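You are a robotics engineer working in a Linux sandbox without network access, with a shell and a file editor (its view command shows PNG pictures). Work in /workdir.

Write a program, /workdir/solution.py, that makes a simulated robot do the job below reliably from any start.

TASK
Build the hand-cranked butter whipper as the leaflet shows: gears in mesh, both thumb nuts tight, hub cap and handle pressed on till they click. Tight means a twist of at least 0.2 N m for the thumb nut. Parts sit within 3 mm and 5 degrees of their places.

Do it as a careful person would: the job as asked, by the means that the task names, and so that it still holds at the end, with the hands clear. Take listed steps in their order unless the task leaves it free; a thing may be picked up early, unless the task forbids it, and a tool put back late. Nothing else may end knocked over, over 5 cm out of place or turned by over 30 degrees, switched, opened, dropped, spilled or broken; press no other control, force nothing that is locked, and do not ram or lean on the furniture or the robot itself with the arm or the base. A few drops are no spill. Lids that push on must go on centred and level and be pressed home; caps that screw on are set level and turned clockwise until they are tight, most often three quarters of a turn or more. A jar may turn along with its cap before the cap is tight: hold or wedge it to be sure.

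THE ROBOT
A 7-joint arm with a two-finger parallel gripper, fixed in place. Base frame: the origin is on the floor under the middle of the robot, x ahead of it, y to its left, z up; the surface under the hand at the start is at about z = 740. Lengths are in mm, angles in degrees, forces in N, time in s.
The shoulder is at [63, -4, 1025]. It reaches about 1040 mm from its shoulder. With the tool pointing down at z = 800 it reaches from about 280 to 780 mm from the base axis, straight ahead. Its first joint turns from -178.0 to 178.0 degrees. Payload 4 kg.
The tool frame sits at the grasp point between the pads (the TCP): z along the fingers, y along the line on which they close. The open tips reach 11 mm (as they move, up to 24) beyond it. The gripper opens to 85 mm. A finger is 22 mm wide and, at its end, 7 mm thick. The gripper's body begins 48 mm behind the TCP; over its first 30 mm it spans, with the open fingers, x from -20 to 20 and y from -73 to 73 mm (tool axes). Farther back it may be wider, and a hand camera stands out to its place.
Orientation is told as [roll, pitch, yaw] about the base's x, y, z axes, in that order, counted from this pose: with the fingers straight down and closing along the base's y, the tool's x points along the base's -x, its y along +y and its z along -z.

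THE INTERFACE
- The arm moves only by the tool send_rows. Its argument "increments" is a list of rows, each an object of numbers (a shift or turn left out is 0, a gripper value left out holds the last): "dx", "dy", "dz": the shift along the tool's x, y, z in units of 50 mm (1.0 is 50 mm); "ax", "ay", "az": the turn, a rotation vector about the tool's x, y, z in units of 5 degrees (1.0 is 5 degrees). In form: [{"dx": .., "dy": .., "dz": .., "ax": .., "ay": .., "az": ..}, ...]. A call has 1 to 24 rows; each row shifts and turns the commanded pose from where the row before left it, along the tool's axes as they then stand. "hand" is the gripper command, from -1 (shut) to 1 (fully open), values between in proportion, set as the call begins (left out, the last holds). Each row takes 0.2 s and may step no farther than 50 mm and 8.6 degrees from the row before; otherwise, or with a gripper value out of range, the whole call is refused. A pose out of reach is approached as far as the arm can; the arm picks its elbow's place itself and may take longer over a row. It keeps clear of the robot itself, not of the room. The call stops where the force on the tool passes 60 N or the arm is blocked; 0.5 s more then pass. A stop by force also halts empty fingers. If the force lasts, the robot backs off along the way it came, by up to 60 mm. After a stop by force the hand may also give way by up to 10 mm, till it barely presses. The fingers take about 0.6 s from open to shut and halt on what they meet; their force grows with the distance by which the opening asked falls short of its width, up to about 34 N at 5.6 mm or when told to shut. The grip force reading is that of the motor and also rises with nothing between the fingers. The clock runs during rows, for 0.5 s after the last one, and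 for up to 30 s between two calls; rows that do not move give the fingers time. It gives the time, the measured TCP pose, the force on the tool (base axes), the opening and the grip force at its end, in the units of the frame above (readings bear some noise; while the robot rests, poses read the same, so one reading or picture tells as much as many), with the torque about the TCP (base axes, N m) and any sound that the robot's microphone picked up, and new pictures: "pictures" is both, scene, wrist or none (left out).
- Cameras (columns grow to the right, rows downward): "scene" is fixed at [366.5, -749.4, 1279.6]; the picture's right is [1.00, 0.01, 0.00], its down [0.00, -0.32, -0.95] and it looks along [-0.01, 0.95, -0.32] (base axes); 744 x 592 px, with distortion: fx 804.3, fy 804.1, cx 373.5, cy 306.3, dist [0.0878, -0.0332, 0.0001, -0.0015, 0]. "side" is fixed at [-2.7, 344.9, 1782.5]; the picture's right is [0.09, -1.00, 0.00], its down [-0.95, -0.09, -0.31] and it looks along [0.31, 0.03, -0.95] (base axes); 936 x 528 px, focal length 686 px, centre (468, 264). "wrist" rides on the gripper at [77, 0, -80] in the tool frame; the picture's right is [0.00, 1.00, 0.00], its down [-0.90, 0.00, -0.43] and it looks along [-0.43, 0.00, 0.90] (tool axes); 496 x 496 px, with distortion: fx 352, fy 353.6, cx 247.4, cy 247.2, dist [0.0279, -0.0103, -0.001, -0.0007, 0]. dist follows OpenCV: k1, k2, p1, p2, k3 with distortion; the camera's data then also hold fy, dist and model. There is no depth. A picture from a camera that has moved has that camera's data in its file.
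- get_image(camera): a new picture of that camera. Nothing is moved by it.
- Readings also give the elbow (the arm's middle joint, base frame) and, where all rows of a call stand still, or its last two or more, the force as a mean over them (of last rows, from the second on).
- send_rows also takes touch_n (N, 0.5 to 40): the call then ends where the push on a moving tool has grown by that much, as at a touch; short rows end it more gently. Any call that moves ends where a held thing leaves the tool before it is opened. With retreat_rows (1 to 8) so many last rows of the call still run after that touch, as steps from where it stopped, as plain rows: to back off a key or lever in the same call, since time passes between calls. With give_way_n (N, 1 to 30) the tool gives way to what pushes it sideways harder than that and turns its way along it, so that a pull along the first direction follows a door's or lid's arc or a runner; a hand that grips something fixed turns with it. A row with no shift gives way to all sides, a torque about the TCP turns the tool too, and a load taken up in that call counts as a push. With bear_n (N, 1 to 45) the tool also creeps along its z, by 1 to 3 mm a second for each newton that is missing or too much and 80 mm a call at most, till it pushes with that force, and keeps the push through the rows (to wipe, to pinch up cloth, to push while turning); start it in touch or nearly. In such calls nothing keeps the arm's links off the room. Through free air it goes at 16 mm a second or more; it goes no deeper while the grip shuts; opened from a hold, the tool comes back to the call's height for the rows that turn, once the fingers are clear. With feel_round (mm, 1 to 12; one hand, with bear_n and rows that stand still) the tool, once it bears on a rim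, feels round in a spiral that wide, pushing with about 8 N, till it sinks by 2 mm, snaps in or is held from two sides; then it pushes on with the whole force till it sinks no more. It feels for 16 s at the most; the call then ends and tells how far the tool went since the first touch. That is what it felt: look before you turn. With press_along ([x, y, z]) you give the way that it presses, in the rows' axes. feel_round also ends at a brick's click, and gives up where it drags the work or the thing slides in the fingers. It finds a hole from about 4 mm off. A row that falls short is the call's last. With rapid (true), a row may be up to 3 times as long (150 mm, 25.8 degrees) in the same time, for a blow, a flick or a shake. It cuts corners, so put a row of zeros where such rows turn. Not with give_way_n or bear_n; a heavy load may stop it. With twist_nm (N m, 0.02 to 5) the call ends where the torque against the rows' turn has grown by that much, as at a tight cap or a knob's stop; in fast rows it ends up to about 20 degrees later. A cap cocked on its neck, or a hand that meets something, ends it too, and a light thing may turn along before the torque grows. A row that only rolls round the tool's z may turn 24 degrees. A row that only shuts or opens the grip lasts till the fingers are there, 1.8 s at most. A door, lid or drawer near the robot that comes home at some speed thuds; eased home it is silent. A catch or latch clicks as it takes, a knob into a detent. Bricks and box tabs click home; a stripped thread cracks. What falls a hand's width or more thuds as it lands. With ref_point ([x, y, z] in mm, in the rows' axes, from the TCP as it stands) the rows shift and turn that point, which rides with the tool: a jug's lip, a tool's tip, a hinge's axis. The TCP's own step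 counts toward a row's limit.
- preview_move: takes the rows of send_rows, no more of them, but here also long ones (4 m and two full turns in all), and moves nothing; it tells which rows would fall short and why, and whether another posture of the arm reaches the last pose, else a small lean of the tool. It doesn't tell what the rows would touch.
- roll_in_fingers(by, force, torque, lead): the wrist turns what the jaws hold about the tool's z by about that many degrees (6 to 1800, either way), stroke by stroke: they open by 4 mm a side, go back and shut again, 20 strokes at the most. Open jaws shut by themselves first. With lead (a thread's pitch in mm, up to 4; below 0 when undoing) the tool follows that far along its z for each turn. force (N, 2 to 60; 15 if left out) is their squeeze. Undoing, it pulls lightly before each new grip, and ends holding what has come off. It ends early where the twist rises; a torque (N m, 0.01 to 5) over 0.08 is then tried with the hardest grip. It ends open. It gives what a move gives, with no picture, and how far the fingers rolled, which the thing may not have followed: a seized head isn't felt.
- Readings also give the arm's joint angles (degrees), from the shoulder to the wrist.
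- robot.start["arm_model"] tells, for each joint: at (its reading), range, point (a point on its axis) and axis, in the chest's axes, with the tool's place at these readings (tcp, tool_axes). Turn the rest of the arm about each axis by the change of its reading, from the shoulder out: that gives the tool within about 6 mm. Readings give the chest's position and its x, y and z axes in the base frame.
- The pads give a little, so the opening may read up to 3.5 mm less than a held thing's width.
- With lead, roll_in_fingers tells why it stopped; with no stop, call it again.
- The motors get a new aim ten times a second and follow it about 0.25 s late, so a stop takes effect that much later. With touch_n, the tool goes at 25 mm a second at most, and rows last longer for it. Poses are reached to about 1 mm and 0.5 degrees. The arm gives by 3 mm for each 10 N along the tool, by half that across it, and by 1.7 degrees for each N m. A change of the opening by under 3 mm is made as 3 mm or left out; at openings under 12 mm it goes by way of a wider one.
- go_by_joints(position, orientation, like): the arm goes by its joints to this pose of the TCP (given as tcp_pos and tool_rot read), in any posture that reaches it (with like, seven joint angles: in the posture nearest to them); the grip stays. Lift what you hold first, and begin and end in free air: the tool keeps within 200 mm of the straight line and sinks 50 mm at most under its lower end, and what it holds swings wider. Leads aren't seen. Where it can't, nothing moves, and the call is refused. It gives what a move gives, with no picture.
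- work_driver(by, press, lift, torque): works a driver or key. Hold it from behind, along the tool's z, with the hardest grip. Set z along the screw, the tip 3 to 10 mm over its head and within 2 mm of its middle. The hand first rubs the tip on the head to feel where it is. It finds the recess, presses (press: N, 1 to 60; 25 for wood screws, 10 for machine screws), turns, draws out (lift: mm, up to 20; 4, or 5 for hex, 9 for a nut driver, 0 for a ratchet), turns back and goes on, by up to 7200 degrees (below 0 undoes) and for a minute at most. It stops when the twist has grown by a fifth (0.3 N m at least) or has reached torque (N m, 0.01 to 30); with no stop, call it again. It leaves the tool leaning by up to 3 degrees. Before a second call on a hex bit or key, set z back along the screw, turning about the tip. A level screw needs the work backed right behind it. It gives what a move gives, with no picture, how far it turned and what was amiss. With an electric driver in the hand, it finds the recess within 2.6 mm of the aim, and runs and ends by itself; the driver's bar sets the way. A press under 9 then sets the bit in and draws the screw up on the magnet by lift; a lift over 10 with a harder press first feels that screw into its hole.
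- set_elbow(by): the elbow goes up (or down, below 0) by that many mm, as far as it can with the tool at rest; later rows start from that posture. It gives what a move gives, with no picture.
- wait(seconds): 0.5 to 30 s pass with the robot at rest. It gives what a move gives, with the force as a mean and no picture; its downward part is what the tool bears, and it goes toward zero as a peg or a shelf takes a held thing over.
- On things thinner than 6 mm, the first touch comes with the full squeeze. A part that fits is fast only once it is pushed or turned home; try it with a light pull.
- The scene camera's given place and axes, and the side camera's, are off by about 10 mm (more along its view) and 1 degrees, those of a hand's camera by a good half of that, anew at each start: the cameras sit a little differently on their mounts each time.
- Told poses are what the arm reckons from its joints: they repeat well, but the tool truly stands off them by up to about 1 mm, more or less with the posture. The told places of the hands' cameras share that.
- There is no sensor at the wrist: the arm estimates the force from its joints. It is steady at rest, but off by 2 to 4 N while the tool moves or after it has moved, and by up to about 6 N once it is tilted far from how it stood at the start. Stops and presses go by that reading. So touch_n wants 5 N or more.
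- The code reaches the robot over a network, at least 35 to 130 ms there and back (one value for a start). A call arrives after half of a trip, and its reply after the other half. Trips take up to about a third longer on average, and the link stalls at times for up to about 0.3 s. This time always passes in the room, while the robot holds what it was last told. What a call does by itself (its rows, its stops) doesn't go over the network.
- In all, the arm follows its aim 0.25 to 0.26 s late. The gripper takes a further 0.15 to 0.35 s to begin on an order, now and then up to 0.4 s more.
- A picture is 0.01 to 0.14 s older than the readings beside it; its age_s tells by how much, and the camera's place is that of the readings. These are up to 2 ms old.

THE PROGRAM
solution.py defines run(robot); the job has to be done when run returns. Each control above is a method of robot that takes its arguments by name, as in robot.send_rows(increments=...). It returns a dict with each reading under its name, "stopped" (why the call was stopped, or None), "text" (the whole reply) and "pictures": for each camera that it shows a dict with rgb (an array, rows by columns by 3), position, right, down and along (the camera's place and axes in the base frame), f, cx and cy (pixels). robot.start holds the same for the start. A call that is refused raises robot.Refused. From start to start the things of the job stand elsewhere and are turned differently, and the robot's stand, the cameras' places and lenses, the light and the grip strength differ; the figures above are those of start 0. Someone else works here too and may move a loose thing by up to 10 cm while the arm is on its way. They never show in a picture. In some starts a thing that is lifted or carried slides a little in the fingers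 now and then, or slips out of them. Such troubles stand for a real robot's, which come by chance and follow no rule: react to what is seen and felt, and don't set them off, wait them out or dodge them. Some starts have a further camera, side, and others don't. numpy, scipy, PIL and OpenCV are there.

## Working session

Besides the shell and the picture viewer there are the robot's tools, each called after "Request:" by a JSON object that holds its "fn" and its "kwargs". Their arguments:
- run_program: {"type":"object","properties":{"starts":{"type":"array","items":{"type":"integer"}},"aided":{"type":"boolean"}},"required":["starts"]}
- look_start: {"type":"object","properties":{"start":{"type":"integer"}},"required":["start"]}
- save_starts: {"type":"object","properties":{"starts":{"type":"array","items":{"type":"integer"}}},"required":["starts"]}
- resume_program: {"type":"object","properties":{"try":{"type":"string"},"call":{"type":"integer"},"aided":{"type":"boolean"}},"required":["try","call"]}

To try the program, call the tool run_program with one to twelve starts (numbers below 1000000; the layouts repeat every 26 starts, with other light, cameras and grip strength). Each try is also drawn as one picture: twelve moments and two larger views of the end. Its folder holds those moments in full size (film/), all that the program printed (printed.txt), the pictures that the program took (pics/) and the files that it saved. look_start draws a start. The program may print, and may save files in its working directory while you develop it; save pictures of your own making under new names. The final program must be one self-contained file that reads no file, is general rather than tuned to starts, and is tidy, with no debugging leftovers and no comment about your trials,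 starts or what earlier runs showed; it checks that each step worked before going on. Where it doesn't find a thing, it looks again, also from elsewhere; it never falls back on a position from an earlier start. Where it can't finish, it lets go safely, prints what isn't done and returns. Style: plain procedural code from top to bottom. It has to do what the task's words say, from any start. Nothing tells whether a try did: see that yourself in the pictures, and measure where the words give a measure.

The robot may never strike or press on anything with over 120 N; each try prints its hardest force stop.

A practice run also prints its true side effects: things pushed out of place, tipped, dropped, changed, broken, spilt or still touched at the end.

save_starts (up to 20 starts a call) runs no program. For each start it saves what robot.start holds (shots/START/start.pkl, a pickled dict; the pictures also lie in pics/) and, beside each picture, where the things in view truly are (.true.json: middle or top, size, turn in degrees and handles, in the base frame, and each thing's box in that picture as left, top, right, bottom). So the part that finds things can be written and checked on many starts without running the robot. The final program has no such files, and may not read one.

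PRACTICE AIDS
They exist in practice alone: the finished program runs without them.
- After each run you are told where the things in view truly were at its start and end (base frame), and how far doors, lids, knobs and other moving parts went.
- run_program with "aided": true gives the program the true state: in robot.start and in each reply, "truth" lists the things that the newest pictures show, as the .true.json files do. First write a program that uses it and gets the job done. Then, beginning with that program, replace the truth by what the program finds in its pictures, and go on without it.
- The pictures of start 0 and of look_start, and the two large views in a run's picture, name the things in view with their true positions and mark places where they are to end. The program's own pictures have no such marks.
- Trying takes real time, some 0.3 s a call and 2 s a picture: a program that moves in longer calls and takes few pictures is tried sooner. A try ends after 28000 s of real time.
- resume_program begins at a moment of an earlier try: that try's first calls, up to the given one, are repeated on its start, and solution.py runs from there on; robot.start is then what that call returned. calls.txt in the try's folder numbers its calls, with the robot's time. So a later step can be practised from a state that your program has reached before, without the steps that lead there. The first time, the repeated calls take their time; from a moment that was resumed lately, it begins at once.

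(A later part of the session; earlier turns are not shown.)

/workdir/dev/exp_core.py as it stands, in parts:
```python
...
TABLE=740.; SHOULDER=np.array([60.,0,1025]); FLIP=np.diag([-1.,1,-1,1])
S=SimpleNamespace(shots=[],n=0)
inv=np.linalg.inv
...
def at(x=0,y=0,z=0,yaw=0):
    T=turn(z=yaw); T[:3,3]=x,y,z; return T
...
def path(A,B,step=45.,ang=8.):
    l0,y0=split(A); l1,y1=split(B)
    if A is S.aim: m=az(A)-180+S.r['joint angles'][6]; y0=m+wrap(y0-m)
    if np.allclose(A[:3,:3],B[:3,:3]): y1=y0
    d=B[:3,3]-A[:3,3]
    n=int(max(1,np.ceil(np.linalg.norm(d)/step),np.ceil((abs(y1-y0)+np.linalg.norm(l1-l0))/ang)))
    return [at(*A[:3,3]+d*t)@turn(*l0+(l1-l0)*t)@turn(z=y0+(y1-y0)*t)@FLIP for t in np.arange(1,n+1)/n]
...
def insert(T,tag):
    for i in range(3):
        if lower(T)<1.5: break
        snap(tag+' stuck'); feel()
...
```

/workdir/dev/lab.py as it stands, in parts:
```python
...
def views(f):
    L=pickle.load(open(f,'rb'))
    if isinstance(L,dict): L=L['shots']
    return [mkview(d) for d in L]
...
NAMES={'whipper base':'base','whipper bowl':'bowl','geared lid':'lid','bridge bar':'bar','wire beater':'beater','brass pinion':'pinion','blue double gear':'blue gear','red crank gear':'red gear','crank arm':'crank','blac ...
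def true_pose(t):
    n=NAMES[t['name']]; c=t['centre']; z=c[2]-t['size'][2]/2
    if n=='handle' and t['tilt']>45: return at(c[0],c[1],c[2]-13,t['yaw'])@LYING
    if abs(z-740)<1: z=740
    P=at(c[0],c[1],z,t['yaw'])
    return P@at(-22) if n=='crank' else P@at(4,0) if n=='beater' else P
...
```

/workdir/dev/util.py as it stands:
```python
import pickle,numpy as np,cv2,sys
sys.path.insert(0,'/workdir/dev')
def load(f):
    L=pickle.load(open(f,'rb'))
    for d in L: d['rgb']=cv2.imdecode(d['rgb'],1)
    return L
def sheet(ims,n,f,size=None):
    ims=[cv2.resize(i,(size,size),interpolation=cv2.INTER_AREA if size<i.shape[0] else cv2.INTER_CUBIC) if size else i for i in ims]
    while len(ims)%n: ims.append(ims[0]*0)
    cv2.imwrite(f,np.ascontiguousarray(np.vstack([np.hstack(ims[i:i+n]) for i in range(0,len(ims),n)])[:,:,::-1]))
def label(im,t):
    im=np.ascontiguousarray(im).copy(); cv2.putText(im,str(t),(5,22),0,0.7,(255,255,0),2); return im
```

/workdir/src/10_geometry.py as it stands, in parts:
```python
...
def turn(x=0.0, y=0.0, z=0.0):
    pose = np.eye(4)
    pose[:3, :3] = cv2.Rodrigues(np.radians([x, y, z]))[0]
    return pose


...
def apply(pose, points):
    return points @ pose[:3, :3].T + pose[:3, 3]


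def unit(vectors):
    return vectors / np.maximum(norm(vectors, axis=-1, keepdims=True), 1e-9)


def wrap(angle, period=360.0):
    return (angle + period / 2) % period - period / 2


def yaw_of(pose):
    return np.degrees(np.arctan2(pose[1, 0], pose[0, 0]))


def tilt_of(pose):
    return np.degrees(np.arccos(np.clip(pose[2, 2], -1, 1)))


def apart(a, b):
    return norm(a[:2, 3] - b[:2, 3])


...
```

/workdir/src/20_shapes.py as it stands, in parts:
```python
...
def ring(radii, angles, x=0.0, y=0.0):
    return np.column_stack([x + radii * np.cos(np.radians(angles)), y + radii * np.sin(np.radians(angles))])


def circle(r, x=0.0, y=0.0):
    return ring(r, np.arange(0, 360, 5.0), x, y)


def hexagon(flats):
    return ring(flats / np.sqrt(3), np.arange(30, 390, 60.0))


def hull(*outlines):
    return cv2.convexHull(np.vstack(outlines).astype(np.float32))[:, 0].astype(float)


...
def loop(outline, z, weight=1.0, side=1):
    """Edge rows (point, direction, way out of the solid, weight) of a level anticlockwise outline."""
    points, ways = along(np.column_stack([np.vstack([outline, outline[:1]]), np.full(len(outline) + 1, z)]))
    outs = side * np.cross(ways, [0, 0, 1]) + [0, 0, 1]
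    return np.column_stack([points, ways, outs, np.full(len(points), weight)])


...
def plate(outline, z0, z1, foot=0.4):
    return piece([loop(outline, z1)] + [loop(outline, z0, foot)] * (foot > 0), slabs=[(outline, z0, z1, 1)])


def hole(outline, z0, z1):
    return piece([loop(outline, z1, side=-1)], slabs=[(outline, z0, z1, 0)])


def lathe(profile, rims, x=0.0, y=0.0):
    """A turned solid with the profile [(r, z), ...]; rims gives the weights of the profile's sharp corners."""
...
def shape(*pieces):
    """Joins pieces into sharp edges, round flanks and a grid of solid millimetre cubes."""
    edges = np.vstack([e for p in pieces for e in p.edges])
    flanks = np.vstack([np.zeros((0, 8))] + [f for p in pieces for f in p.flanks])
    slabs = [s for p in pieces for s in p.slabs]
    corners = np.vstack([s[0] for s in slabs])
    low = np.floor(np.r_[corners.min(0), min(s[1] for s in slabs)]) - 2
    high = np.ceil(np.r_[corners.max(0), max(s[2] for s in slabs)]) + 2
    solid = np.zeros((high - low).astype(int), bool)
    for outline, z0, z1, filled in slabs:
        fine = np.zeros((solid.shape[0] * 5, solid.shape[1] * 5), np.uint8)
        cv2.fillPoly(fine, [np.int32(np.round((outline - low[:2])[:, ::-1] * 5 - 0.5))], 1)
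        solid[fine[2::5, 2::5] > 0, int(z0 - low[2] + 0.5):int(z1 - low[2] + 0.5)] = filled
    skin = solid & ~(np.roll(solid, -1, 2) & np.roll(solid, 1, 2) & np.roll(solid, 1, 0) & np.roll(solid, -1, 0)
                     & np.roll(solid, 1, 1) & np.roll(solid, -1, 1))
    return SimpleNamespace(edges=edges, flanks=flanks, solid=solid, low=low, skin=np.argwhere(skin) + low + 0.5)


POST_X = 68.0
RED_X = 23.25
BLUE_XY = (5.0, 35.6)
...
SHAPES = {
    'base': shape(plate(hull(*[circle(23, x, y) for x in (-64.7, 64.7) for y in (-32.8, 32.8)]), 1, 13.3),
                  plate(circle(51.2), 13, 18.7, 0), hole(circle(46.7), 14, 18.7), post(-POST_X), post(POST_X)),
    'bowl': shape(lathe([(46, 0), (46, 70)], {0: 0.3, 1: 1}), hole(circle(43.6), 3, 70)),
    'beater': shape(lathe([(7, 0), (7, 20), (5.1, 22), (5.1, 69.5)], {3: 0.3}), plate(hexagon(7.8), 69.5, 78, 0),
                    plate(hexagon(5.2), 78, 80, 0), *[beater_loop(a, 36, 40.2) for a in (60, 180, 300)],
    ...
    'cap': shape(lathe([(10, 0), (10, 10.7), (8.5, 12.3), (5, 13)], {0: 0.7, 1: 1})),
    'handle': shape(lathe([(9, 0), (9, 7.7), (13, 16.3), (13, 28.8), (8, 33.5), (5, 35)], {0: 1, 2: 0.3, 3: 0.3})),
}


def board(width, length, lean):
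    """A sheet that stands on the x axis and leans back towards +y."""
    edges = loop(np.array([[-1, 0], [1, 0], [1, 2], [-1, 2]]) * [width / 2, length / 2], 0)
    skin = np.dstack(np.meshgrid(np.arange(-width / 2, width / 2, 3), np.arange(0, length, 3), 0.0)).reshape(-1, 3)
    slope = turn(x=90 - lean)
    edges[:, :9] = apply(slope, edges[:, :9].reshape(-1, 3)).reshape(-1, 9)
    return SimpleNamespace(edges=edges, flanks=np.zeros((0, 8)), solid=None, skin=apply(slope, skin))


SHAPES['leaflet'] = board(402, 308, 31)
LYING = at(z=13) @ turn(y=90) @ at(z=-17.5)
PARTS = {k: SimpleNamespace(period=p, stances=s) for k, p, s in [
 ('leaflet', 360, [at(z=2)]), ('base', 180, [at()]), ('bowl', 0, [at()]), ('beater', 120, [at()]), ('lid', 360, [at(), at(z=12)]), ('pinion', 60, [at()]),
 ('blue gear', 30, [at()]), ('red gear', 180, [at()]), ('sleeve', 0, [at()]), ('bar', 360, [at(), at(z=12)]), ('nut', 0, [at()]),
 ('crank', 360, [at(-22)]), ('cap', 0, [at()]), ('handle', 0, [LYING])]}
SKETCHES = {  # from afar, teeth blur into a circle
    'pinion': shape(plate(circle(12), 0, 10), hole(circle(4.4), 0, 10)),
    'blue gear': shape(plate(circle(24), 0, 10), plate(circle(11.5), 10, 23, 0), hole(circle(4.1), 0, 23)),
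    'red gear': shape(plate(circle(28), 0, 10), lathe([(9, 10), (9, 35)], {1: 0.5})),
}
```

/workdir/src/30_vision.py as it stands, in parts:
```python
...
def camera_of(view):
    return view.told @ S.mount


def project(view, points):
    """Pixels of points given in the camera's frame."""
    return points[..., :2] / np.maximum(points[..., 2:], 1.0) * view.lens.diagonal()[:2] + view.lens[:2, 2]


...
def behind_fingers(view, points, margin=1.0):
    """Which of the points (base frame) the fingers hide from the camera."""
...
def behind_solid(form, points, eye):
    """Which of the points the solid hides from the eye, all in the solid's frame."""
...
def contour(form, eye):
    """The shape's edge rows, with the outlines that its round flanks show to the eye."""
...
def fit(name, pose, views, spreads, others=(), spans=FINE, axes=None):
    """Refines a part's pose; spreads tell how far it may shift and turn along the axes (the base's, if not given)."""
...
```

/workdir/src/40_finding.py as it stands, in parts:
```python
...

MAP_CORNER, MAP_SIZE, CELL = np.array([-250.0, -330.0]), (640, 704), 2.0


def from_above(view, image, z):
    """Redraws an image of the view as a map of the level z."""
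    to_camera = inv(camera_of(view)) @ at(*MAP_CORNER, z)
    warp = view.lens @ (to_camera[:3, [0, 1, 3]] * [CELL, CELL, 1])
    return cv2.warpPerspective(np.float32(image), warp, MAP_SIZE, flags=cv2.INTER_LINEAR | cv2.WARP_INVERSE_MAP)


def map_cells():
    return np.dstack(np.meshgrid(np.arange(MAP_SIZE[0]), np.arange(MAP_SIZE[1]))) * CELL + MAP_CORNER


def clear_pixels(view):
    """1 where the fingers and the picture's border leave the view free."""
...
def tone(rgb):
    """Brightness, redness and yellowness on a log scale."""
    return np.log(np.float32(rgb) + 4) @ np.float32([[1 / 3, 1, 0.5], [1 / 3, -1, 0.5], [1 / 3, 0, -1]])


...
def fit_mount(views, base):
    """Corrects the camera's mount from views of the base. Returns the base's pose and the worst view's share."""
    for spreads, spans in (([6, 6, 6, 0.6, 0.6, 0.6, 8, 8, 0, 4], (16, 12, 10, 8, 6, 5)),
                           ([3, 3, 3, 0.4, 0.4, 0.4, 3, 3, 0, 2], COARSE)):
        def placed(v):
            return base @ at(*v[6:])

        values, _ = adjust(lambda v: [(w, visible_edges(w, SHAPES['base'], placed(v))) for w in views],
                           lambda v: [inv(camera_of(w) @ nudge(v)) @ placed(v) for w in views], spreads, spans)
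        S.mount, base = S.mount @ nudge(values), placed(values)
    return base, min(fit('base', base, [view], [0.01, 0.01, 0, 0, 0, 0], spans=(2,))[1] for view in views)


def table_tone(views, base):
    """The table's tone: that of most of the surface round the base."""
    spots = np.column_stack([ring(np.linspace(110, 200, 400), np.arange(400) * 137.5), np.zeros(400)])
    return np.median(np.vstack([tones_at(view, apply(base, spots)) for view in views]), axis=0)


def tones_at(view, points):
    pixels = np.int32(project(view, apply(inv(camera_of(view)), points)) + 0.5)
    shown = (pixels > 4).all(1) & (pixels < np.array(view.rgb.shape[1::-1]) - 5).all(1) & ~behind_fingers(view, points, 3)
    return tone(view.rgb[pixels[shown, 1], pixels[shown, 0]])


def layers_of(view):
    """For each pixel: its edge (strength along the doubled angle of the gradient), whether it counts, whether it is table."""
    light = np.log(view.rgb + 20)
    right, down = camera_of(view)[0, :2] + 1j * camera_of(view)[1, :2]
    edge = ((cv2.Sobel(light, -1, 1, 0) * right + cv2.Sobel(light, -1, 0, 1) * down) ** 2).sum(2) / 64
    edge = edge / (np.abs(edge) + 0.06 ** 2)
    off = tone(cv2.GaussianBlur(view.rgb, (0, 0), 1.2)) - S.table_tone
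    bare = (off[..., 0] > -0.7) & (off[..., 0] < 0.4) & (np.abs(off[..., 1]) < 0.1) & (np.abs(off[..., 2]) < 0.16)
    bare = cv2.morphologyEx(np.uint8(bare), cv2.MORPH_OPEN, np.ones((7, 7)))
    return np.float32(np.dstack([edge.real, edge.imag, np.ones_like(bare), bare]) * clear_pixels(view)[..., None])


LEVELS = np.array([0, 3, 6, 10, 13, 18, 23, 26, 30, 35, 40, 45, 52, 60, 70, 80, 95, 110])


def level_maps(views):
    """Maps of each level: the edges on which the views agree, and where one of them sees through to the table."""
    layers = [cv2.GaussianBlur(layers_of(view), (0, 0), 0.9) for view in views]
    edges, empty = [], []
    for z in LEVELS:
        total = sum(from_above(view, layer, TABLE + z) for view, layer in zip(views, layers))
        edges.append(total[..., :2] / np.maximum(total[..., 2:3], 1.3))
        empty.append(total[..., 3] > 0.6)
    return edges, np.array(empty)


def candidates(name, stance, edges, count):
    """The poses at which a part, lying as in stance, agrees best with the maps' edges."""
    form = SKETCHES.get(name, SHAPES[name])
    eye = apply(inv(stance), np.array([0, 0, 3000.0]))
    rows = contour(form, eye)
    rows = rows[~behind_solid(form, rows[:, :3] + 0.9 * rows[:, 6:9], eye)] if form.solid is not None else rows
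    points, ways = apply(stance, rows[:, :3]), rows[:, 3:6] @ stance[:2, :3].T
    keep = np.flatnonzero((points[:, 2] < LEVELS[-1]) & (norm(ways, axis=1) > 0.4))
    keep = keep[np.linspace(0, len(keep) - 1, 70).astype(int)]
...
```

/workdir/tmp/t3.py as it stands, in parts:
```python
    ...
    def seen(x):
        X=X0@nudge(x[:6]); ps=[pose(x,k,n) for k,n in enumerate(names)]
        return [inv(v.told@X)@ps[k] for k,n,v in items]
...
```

```bash
cd /workdir; python - <<'EOF'
p='/workdir/src/20_shapes.py'; s=open(p).read()
a=s.index("\n\ndef board(")
s=s[:a]
s=s.replace('''POST_X = 68.0
''','''def board(width, length, lean):
    """A sheet that stands on the x axis and leans back towards +y."""
    edges = loop(np.array([[-1, 0], [1, 0], [1, 2], [-1, 2]]) * [width / 2, length / 2], 0)
    skin = np.dstack(np.meshgrid(np.arange(-width / 2, width / 2, 3), np.arange(0, length, 3), 0.0)).reshape(-1, 3)
    slope = turn(x=90 - lean)
    edges[:, :9] = apply(slope, edges[:, :9].reshape(-1, 3)).reshape(-1, 9)
    return SimpleNamespace(edges=edges, flanks=np.zeros((0, 8)), solid=None, skin=apply(slope, skin))


POST_X = 68.0
''')
s=s.replace("""    return SimpleNamespace(edges=edges, flanks=flanks, solid=solid, low=low, skin=np.argwhere(skin) + low + 0.5)
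""","""    wires = flanks[flanks[:, 6] < 2, :3]
    return SimpleNamespace(edges=edges, flanks=flanks, solid=solid, low=low,
                           skin=np.vstack([np.argwhere(skin) + low + 0.5, wires]))
""")
s=s.replace("hole(circle(43.6), 3, 70)),","hole(circle(43.6), 3, 70),\n                  lathe([(3.7, 3), (3.7, 21.5), (2.3, 23)], {2: 0.3})),")
s=s.replace("""{0: 1, 2: 0.3, 3: 0.3})),
}
""","""{0: 1, 2: 0.3, 3: 0.3})),
    'leaflet': board(402, 308, 31),
    # From afar a gear's teeth blur into a circle. Its hexagon tells which tooth is which.
    'pinion blur': shape(plate(circle(12), 0, 10), hole(circle(4.4), 0, 10)),
    'blue gear blur': shape(plate(circle(24), 0, 10), plate(circle(11.5), 10, 23, 0), hole(circle(4.1), 0, 23)),
    'red gear blur': shape(plate(circle(28), 0, 10), lathe([(9, 10), (9, 35)], {1: 0.5})),
    'pinion hexagon': shape(hole(hexagon(8.4), 9, 10)),
    'red gear hexagon': shape(plate(hexagon(13), 35, 45, 0.7)),
}

# The bounds of each material's tone (brightness, redness, yellowness) against the table's.
STEEL = (-0.9, -0.08, -0.15), (0.7, 0.16, 0.33)
BRASS = (-1.3, 0.0, 0.22), (0.7, 0.55, 2.2)
BLACK = (-2.2, -0.12, -0.2), (-0.35, 0.17, 0.22)
GREEN = (-0.8, -0.7, -0.35), (0.1, -0.2, 0.1)
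CREAM = (-0.25, -0.05, 0.08), (0.8, 0.2, 0.55)
BLUE = (-1.4, -0.55, -1.1), (0.1, -0.03, -0.2)
RED = (-1.3, 0.5, 0.25), (0.2, 1.5, 1.2)
WOOD = (-0.9, 0.22, 0.3), (0.1, 0.52, 0.85)
PAPER = (-0.25, -0.05, 0.0), (0.7, 0.12, 0.2)

LYING = at(z=13) @ turn(y=90) @ at(z=-17.5)
ON_REST = at(z=12)


def kind(tones, period, stances=(at(),), turns=(0,), teeth=0):
    \"\"\"period: the turn after which it looks the same (0 if round); turns: those after which it looks much the same.\"\"\"
    return SimpleNamespace(tones=np.array(tones), period=period, stances=stances, turns=turns, teeth=teeth)


KINDS = {
    'base': kind(GREEN, 180),
    'bowl': kind(STEEL, 0),
    'beater': kind(STEEL, 120, turns=(0, 60)),
    'lid': kind(CREAM, 360, (at(), ON_REST), (0, 180)),
    'pinion': kind(BRASS, 60, turns=np.arange(0, 30, 7.5), teeth=12),
    'blue gear': kind(BLUE, 30, turns=np.arange(0, 30, 3.75), teeth=24),
    'red gear': kind(RED, 180, turns=np.arange(0, 12, 3.2), teeth=28),
    'sleeve': kind(BLACK, 0),
    'bar': kind(STEEL, 360, (at(), ON_REST), (0, 180)),
    'nut': kind(BRASS, 0),
    'crank': kind(STEEL, 360, (at(-22),)),
    'cap': kind(BLACK, 0),
    'handle': kind(WOOD, 0, (LYING, at())),
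    'leaflet': kind(PAPER, 360, (at(z=2),)),
}
""")
open(p,'w').write(s)

p='/workdir/src/40_finding.py'; s=open(p).read()
a=s.index("def table_tone(")
s=s[:a]+'''def tones_at(view, points):
    pixels = np.int32(project(view, apply(inv(camera_of(view)), points)) + 0.5)
    shown = (pixels > 4).all(1) & (pixels < np.array(view.rgb.shape[1::-1]) - 5).all(1)
    shown &= ~behind_fingers(view, points, 3)
    return tone(view.rgb[pixels[shown, 1], pixels[shown, 0]])


def table_tone(views, base):
    """The table's tone: that of most of the surface round the base."""
    spots = np.column_stack([ring(np.linspace(110, 200, 400), np.arange(400) * 137.5), np.zeros(400)])
    return np.median(np.vstack([tones_at(view, apply(base, spots)) for view in views]), axis=0)


def has_tone(name, tones):
    low, high = KINDS[name].tones + S.table_tone
    return ((tones > low) & (tones < high)).all(-1)


def coloured_like(name, pose, views):
    """Whether the visible skin of a part at that pose has the part's colour."""
    form = SHAPES[name]
    points, tones = form.skin[::len(form.skin) // 300 + 1], []
    for view in views:
        eye = apply(inv(pose), camera_of(view)[:3, 3])
        shown = points if form.solid is None else points[~behind_solid(form, points + 1.2 * unit(eye - points), eye)]
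        tones.append(tones_at(view, apply(pose, shown)))
    tones = np.vstack(tones)
    printed = name != 'leaflet' or len(tones) > 50 and tones[:, 0].std() > 0.2
    return len(tones) > 20 and printed and has_tone(name, np.median(tones, axis=0))


def layers_of(view):
    """For each pixel: its edge (a vector at twice the gradient's angle), that it counts, and whether it is bare table."""
    light = np.log(view.rgb + 20)
    right, down = camera_of(view)[0, :2] + 1j * camera_of(view)[1, :2]
    edge = ((cv2.Sobel(light, -1, 1, 0) * right + cv2.Sobel(light, -1, 0, 1) * down) ** 2).sum(2) / 64
    edge = edge / (np.abs(edge) + 0.06 ** 2)
    off = tone(cv2.GaussianBlur(view.rgb, (0, 0), 1.2)) - S.table_tone
    bare = (off[..., 0] > -0.7) & (off[..., 0] < 0.4) & (np.abs(off[..., 1]) < 0.1) & (np.abs(off[..., 2]) < 0.16)
    bare = cv2.morphologyEx(np.uint8(bare), cv2.MORPH_OPEN, np.ones((7, 7)))
    return np.float32(np.dstack([edge.real, edge.imag, np.ones_like(bare), bare]) * view.clear[..., None])


def level_maps(views):
    """Maps of each level: the edges on which the views agree, and where one of them sees through to the table."""
    for view in views:
        view.clear = clear_pixels(view)
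    layers = [cv2.GaussianBlur(layers_of(view), (0, 0), 0.9) for view in views]
    maps = SimpleNamespace(edges=[], empty=[], seen=[])
    for z in LEVELS:
        total = sum(from_above(view, layer, TABLE + z) for view, layer in zip(views, layers))
        maps.edges.append(total[..., :2] / np.maximum(total[..., 2:3], 1.3))
        maps.seen.append(total[..., 2])
        maps.empty.append(total[..., 3] > 0.6)
    maps.tones = sum(from_above(view, tone(view.rgb) * view.clear[..., None], TABLE + LEVELS[3]) for view in views)
    maps.tones /= np.maximum(maps.seen[3], 0.01)[..., None]
    return maps


def candidates(name, stance, maps, count):
    """The poses at which a part, lying as in stance, agrees best with the maps' edges and tones."""
    form = SHAPES.get(name + ' blur', SHAPES[name])
    eye = apply(inv(stance), np.array([0, 0, 3000.0]))
    rows = contour(form, eye)
    if form.solid is not None:
        rows = rows[~behind_solid(form, rows[:, :3] + 0.9 * rows[:, 6:9], eye)]
    points, ways = apply(stance, rows[:, :3]), rows[:, 3:6] @ stance[:2, :3].T
    keep = np.flatnonzero((points[:, 2] < LEVELS[-1]) & (norm(ways, axis=1) > 0.4))
    keep = keep[np.linspace(0, len(keep) - 1, 70).astype(int)]
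    spots, levels = points[keep, :2] @ [1, 1j], np.abs(points[keep, 2:] - LEVELS).argmin(1)
    normals = -(unit(ways[keep]) @ [1, 1j]) ** 2 * rows[keep, 9] / rows[keep, 9].sum()
    size = np.abs(spots).max()
    coarse = 1 if size < 40 else 2 if size < 120 else 4
    cell, pad = CELL * coarse, int(size / CELL / coarse) + 2
    width, height = MAP_SIZE[0] // coarse, MAP_SIZE[1] // coarse
    edges = {(k, c): np.pad(cv2.resize(maps.edges[k][..., c], (width, height), interpolation=cv2.INTER_AREA), pad)
             for k in set(levels) for c in (0, 1)}
    best, best_yaw = np.zeros((2, height, width), np.float32)
    period = 360 if tilt_of(stance) > 45 else 0 if KINDS[name].teeth else KINDS[name].period
    for yaw in np.arange(0, period or 1, np.degrees(cell / size)):
        spin, score = np.exp(1j * np.radians(yaw)), np.zeros_like(best)
        for spot, level, normal in zip(spots * spin / cell + pad + pad * 1j, levels, normals * spin ** 2):
            window = np.s_[round(spot.imag):round(spot.imag) + height, round(spot.real):round(spot.real) + width]
            cv2.scaleAdd(edges[level, 0][window], normal.real, score, score)
            cv2.scaleAdd(edges[level, 1][window], normal.imag, score, score)
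        best_yaw[score > best] = yaw
        best = np.maximum(best, score)
    if size < 40 and name != 'beater':
        best += cv2.GaussianBlur(np.float32(has_tone(name, maps.tones)), (0, 0), size / cell / 2)
    poses = []
    for _ in range(count):
        u, v = cv2.minMaxLoc(best)[3]
        poses.append(at(*(np.array([u, v]) + 0.5) * cell + MAP_CORNER - CELL / 2, TABLE, best_yaw[v, u]) @ stance)
        cv2.circle(best, (u, v), int(max(14, size / 2) / cell), 0, -1)
    return poses


def settle(name, pose, views, reach=4, others=()):
    """Fits a loose part that lies within about reach mm of the pose, trying the turns at which it looks alike."""
    may_lean = len(KINDS[name].stances) > 1 and KINDS[name].period
    spreads = [reach, reach, 3, 3, 3, 4] if may_lean else [reach, reach, 0.4, 0, 0, 4]
    scale = max(view.lens[0, 0] / norm((camera_of(view) - pose)[:3, 3]) for view in views)
    spans = np.geomspace(max(4, reach * scale), 2.5, 4)
    if KINDS[name].teeth:
        pose, spans = fit(name + ' blur', pose, views, spreads, others, spans)[0], (3, 2.5, 2)
    pose, _ = max([fit(name, pose @ turn(z=a), views, spreads, others, spans) for a in KINDS[name].turns],
                  key=lambda result: result[1])
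    if name + ' hexagon' in SHAPES:
        teeth = KINDS[name].teeth
        pose = max([pose @ turn(z=360 * k / teeth) for k in range(teeth // np.gcd(teeth, 6))],
                   key=lambda option: agreement(name + ' hexagon', option, views, others))
    return fit(name, pose, views, spreads, others)


def footprint(name, pose, margin=0):
    """The map's cells under a thing."""
    spots = (apply(pose, SHAPES[name].skin[::7])[:, :2] - MAP_CORNER) / CELL
    cells = np.zeros(MAP_SIZE[::-1], np.uint8)
    cv2.fillConvexPoly(cells, np.int32(hull(spots) + 0.5), 1)
    return cv2.dilate(cells, np.ones((1 + 2 * int(margin / CELL),) * 2)) > 0


def find_things(names, views, maps):
    """Adds the things of these names that the views show to S.things, and returns the names that are left."""
    offers, names = [], list(names)
    for name in sorted(set(names)):
        for stance in KINDS[name].stances:
            for pose in candidates(name, stance, maps, 3 + 2 * names.count(name)):
                showing = [view for view in views if len(tones_at(view, apply(pose, SHAPES[name].skin[::200])))]
                if showing and coloured_like(name, pose, showing):
                    pose, share = settle(name, pose, showing)
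                    if share > 0.33:
                        offers.append((share - (name == 'leaflet'), name, pose))
    for _, name, pose in sorted(offers, key=lambda offer: -offer[0]):
        cells = footprint(name, pose)
        taken = [footprint(thing.name, thing.pose) for thing in S.things]
        if name in names and all((cells & other).sum() < 0.4 * min(cells.sum(), other.sum()) for other in taken):
            names.remove(name)
            S.things.append(SimpleNamespace(name=name, pose=pose, built=False))
    return names


def foreign_things(maps):
    """Points that fill whatever else stands on the table, as far as the views can bound it."""
    bare = np.uint8(maps.empty[0])
    standing = cv2.morphologyEx(bare, cv2.MORPH_CLOSE, cv2.getStructuringElement(cv2.MORPH_ELLIPSE, (71, 71))) > bare
    for thing in S.things:
        standing &= ~footprint(thing.name, thing.pose, 10)
    standing = cv2.morphologyEx(np.uint8(standing & (maps.seen[0] > 1)), cv2.MORPH_OPEN, np.ones((6, 6)))
    standing = cv2.dilate(standing, np.ones((7, 7))) > 0
    cells, points = map_cells(), [np.zeros((0, 3))]
    for z, empty in zip(LEVELS, maps.empty):
        spots = cells[::2, ::2][(standing & ~empty)[::2, ::2]]
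        points.append(np.column_stack([spots, np.full(len(spots), TABLE + z)]))
    return np.vstack(points)
'''
s=s.replace("""np.array([-250.0, -330.0]), (640, 704), 2.0
""","""np.array([-250.0, -330.0]), (640, 704), 2.0
LEVELS = np.array([0, 3, 6, 10, 13, 18, 23, 26, 30, 35, 40, 45, 52, 60, 70, 80, 90, 100, 110])
""")
s=s.replace("min(fit('base', base, [view], [0.01, 0.01, 0, 0, 0, 0], spans=(2,))[1] for view in views)","min(agreement('base', base, [view]) for view in views)")
open(p,'w').write(s)
p='/workdir/src/30_vision.py'; s=open(p).read()
s+='''

def agreement(name, pose, views, others=()):
    """The share of a part's edges that the views bear out, with the part at that pose."""
    return fit(name, pose, views, [0.01, 0.01, 0, 0, 0, 0], others, (2,))[1]
'''
open(p,'w').write(s)
EOF
cat > tmp/s6.py <<'EOF'
exec(open('/workdir/dev/lab.py').read())
M=pickle.load(open('tmp/mounts.pkl','rb'))
files=sorted(glob.glob('runs/*/data.pkl'))[int(sys.argv[1]):int(sys.argv[2])]
ims=[]
for f in files:
    D=pickle.load(open(f,'rb')); V=views(f)[:6]; t0=time.time()
    S.mount=M[f]; S.calibrated=True; S.things=[]
    T=[(NAMES[t['name']],true_pose(t)) for t in D['truth'] if t['name'] in NAMES]
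    T=[(n,p@at(0,-90) if n=='leaflet' else p) for n,p in T]
    S.table_tone=table_tone(V,dict(T)['base'])
    maps=level_maps(V)
    left=find_things(list(KINDS)+['nut','sleeve','leaflet'],V,maps); txt=''
    for t in S.things:
        c=[p for n,p in T if n==t.name]
        if not c: txt+=f' [{t.name}?]'; continue
        p=min(c,key=lambda p:apart(p,t.pose)); d=apart(p,t.pose); per=KINDS[t.name].period
        dy=wrap(yaw_of(p)-yaw_of(t.pose),per) if per else np.degrees(np.arccos(min(1,p[:3,2]@t.pose[:3,2])))
        if d>(12 if t.name=='leaflet' else 3) or abs(dy)>4 or abs(p[2,3]-t.pose[2,3])>3: txt+=f' [{t.name} d{d:.0f} dz{t.pose[2,3]-p[2,3]:.0f} yaw{dy:.0f}]'
    F=foreign_things(maps)
    print(f[14:16],'left',left,txt,f'{time.time()-t0:.0f}s',flush=True)
    im=sum(from_above(v,v.rgb*v.clear[...,None],TABLE) for v in V)/np.maximum(maps.seen[0],.01)[...,None]; im=np.ascontiguousarray(im.clip(0,255).astype(np.uint8))
    for p in F: cv2.circle(im,tuple(np.int32((p[:2]-MAP_CORNER)/2).tolist()),1,(int((p[2]-740)*2.3),0,255-int((p[2]-740)*2.3)),-1)
    for t in S.things: cv2.drawContours(im,cv2.findContours(np.uint8(footprint(t.name,t.pose)),0,1)[0],-1,(255,255,0),1)
    cv2.imwrite(f'tmp/map{f[14:16]}.png',label(im[::-1],f[14:16])[:,:,::-1])
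EOF
time (OMP_NUM_THREADS=1 python tmp/s6.py 0 9 > tmp/o1.txt 2>&1 &  OMP_NUM_THREADS=1 python tmp/s6.py 9 17 > tmp/o2.txt 2>&1; wait); cat tmp/o1.txt tmp/o2.txt
```

```text
35 left ['handle']  [leaflet d784 dz2 yaw5] 22s
38 left ['cap', 'handle', 'nut']  [lid d4 dz-1 yaw0] [red gear d2 dz-0 yaw-65] [leaflet d581 dz2 yaw86] 23s
50 left ['pinion', 'leaflet']  [red gear d1 dz-0 yaw39] [leaflet d12 dz2 yaw-0] 20s
26 left ['leaflet']  [red gear d1 dz-0 yaw-64] [blue gear d5 dz0 yaw-7] 20s
28 left ['leaflet']  [red gear d2 dz-0 yaw13] 19s
29 left ['pinion', 'sleeve']  [sleeve d5 dz-0 yaw0] [cap d4 dz-0 yaw0] [nut d3 dz0 yaw0] [lid d1 dz-3 yaw0] [red gear d5 dz0 yaw-14] [blue gear d554 dz-0 yaw2] [leaflet d771 dz2 yaw-2] 17s
32 left []  [red gear d1 dz-0 yaw12] [leaflet d760 dz2 yaw0] [leaflet d12 dz3 yaw0] 21s
39 left ['bowl', 'pinion']  [red gear d1 dz-0 yaw65] [handle d19 dz-13 yaw90] [leaflet d800 dz2 yaw1] 20s
27 left ['nut']  [red gear d1 dz-0 yaw51] [leaflet d794 dz3 yaw1] [leaflet d10 dz3 yaw-0] 20s
30 left ['pinion']  [red gear d0 dz-0 yaw-65] [leaflet d743 dz2 yaw0] 22s
31 left ['handle']  [lid d2 dz-4 yaw-0] [red gear d2 dz-0 yaw-14] [blue gear d2 dz0 yaw13] [leaflet d689 dz2 yaw-1] 20s
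33 left ['pinion']  [red gear d3 dz-0 yaw35] [nut d470 dz-0 yaw0] [sleeve d641 dz0 yaw0] [leaflet d776 dz3 yaw-0] 21s
34 left []  [pinion d327 dz-0 yaw-8] [leaflet d760 dz2 yaw-1] [leaflet d6 dz3 yaw-0] 20s
36 left ['leaflet']  [lid d5 dz1 yaw0] [red gear d2 dz0 yaw-52] [leaflet?] 21s
37 left ['leaflet']  [sleeve d3 dz-0 yaw0] [red gear d1 dz-0 yaw65] [crank d3 dz0 yaw0] 19s
40 left ['pinion', 'leaflet']  [leaflet d12 dz3 yaw0] 20s
41 left ['sleeve']  [red gear d0 dz0 yaw51] [blue gear d5 dz-0 yaw-5] [leaflet d822 dz2 yaw1] [leaflet d121 dz3 yaw0] 20s
real	3m10.544s
user	5m45.792s
sys	0m2.120s
```

```bash
cd /workdir; python - <<'EOF'
import sys; sys.path.insert(0,'dev')
from util import *
ims=[cv2.imread(f'tmp/map{s}.png')[:,:,::-1] for s in (35,38,29,39,30,41)]
sheet(ims,3,'tmp/a.jpg')
EOF
```

```text
(no output)
```

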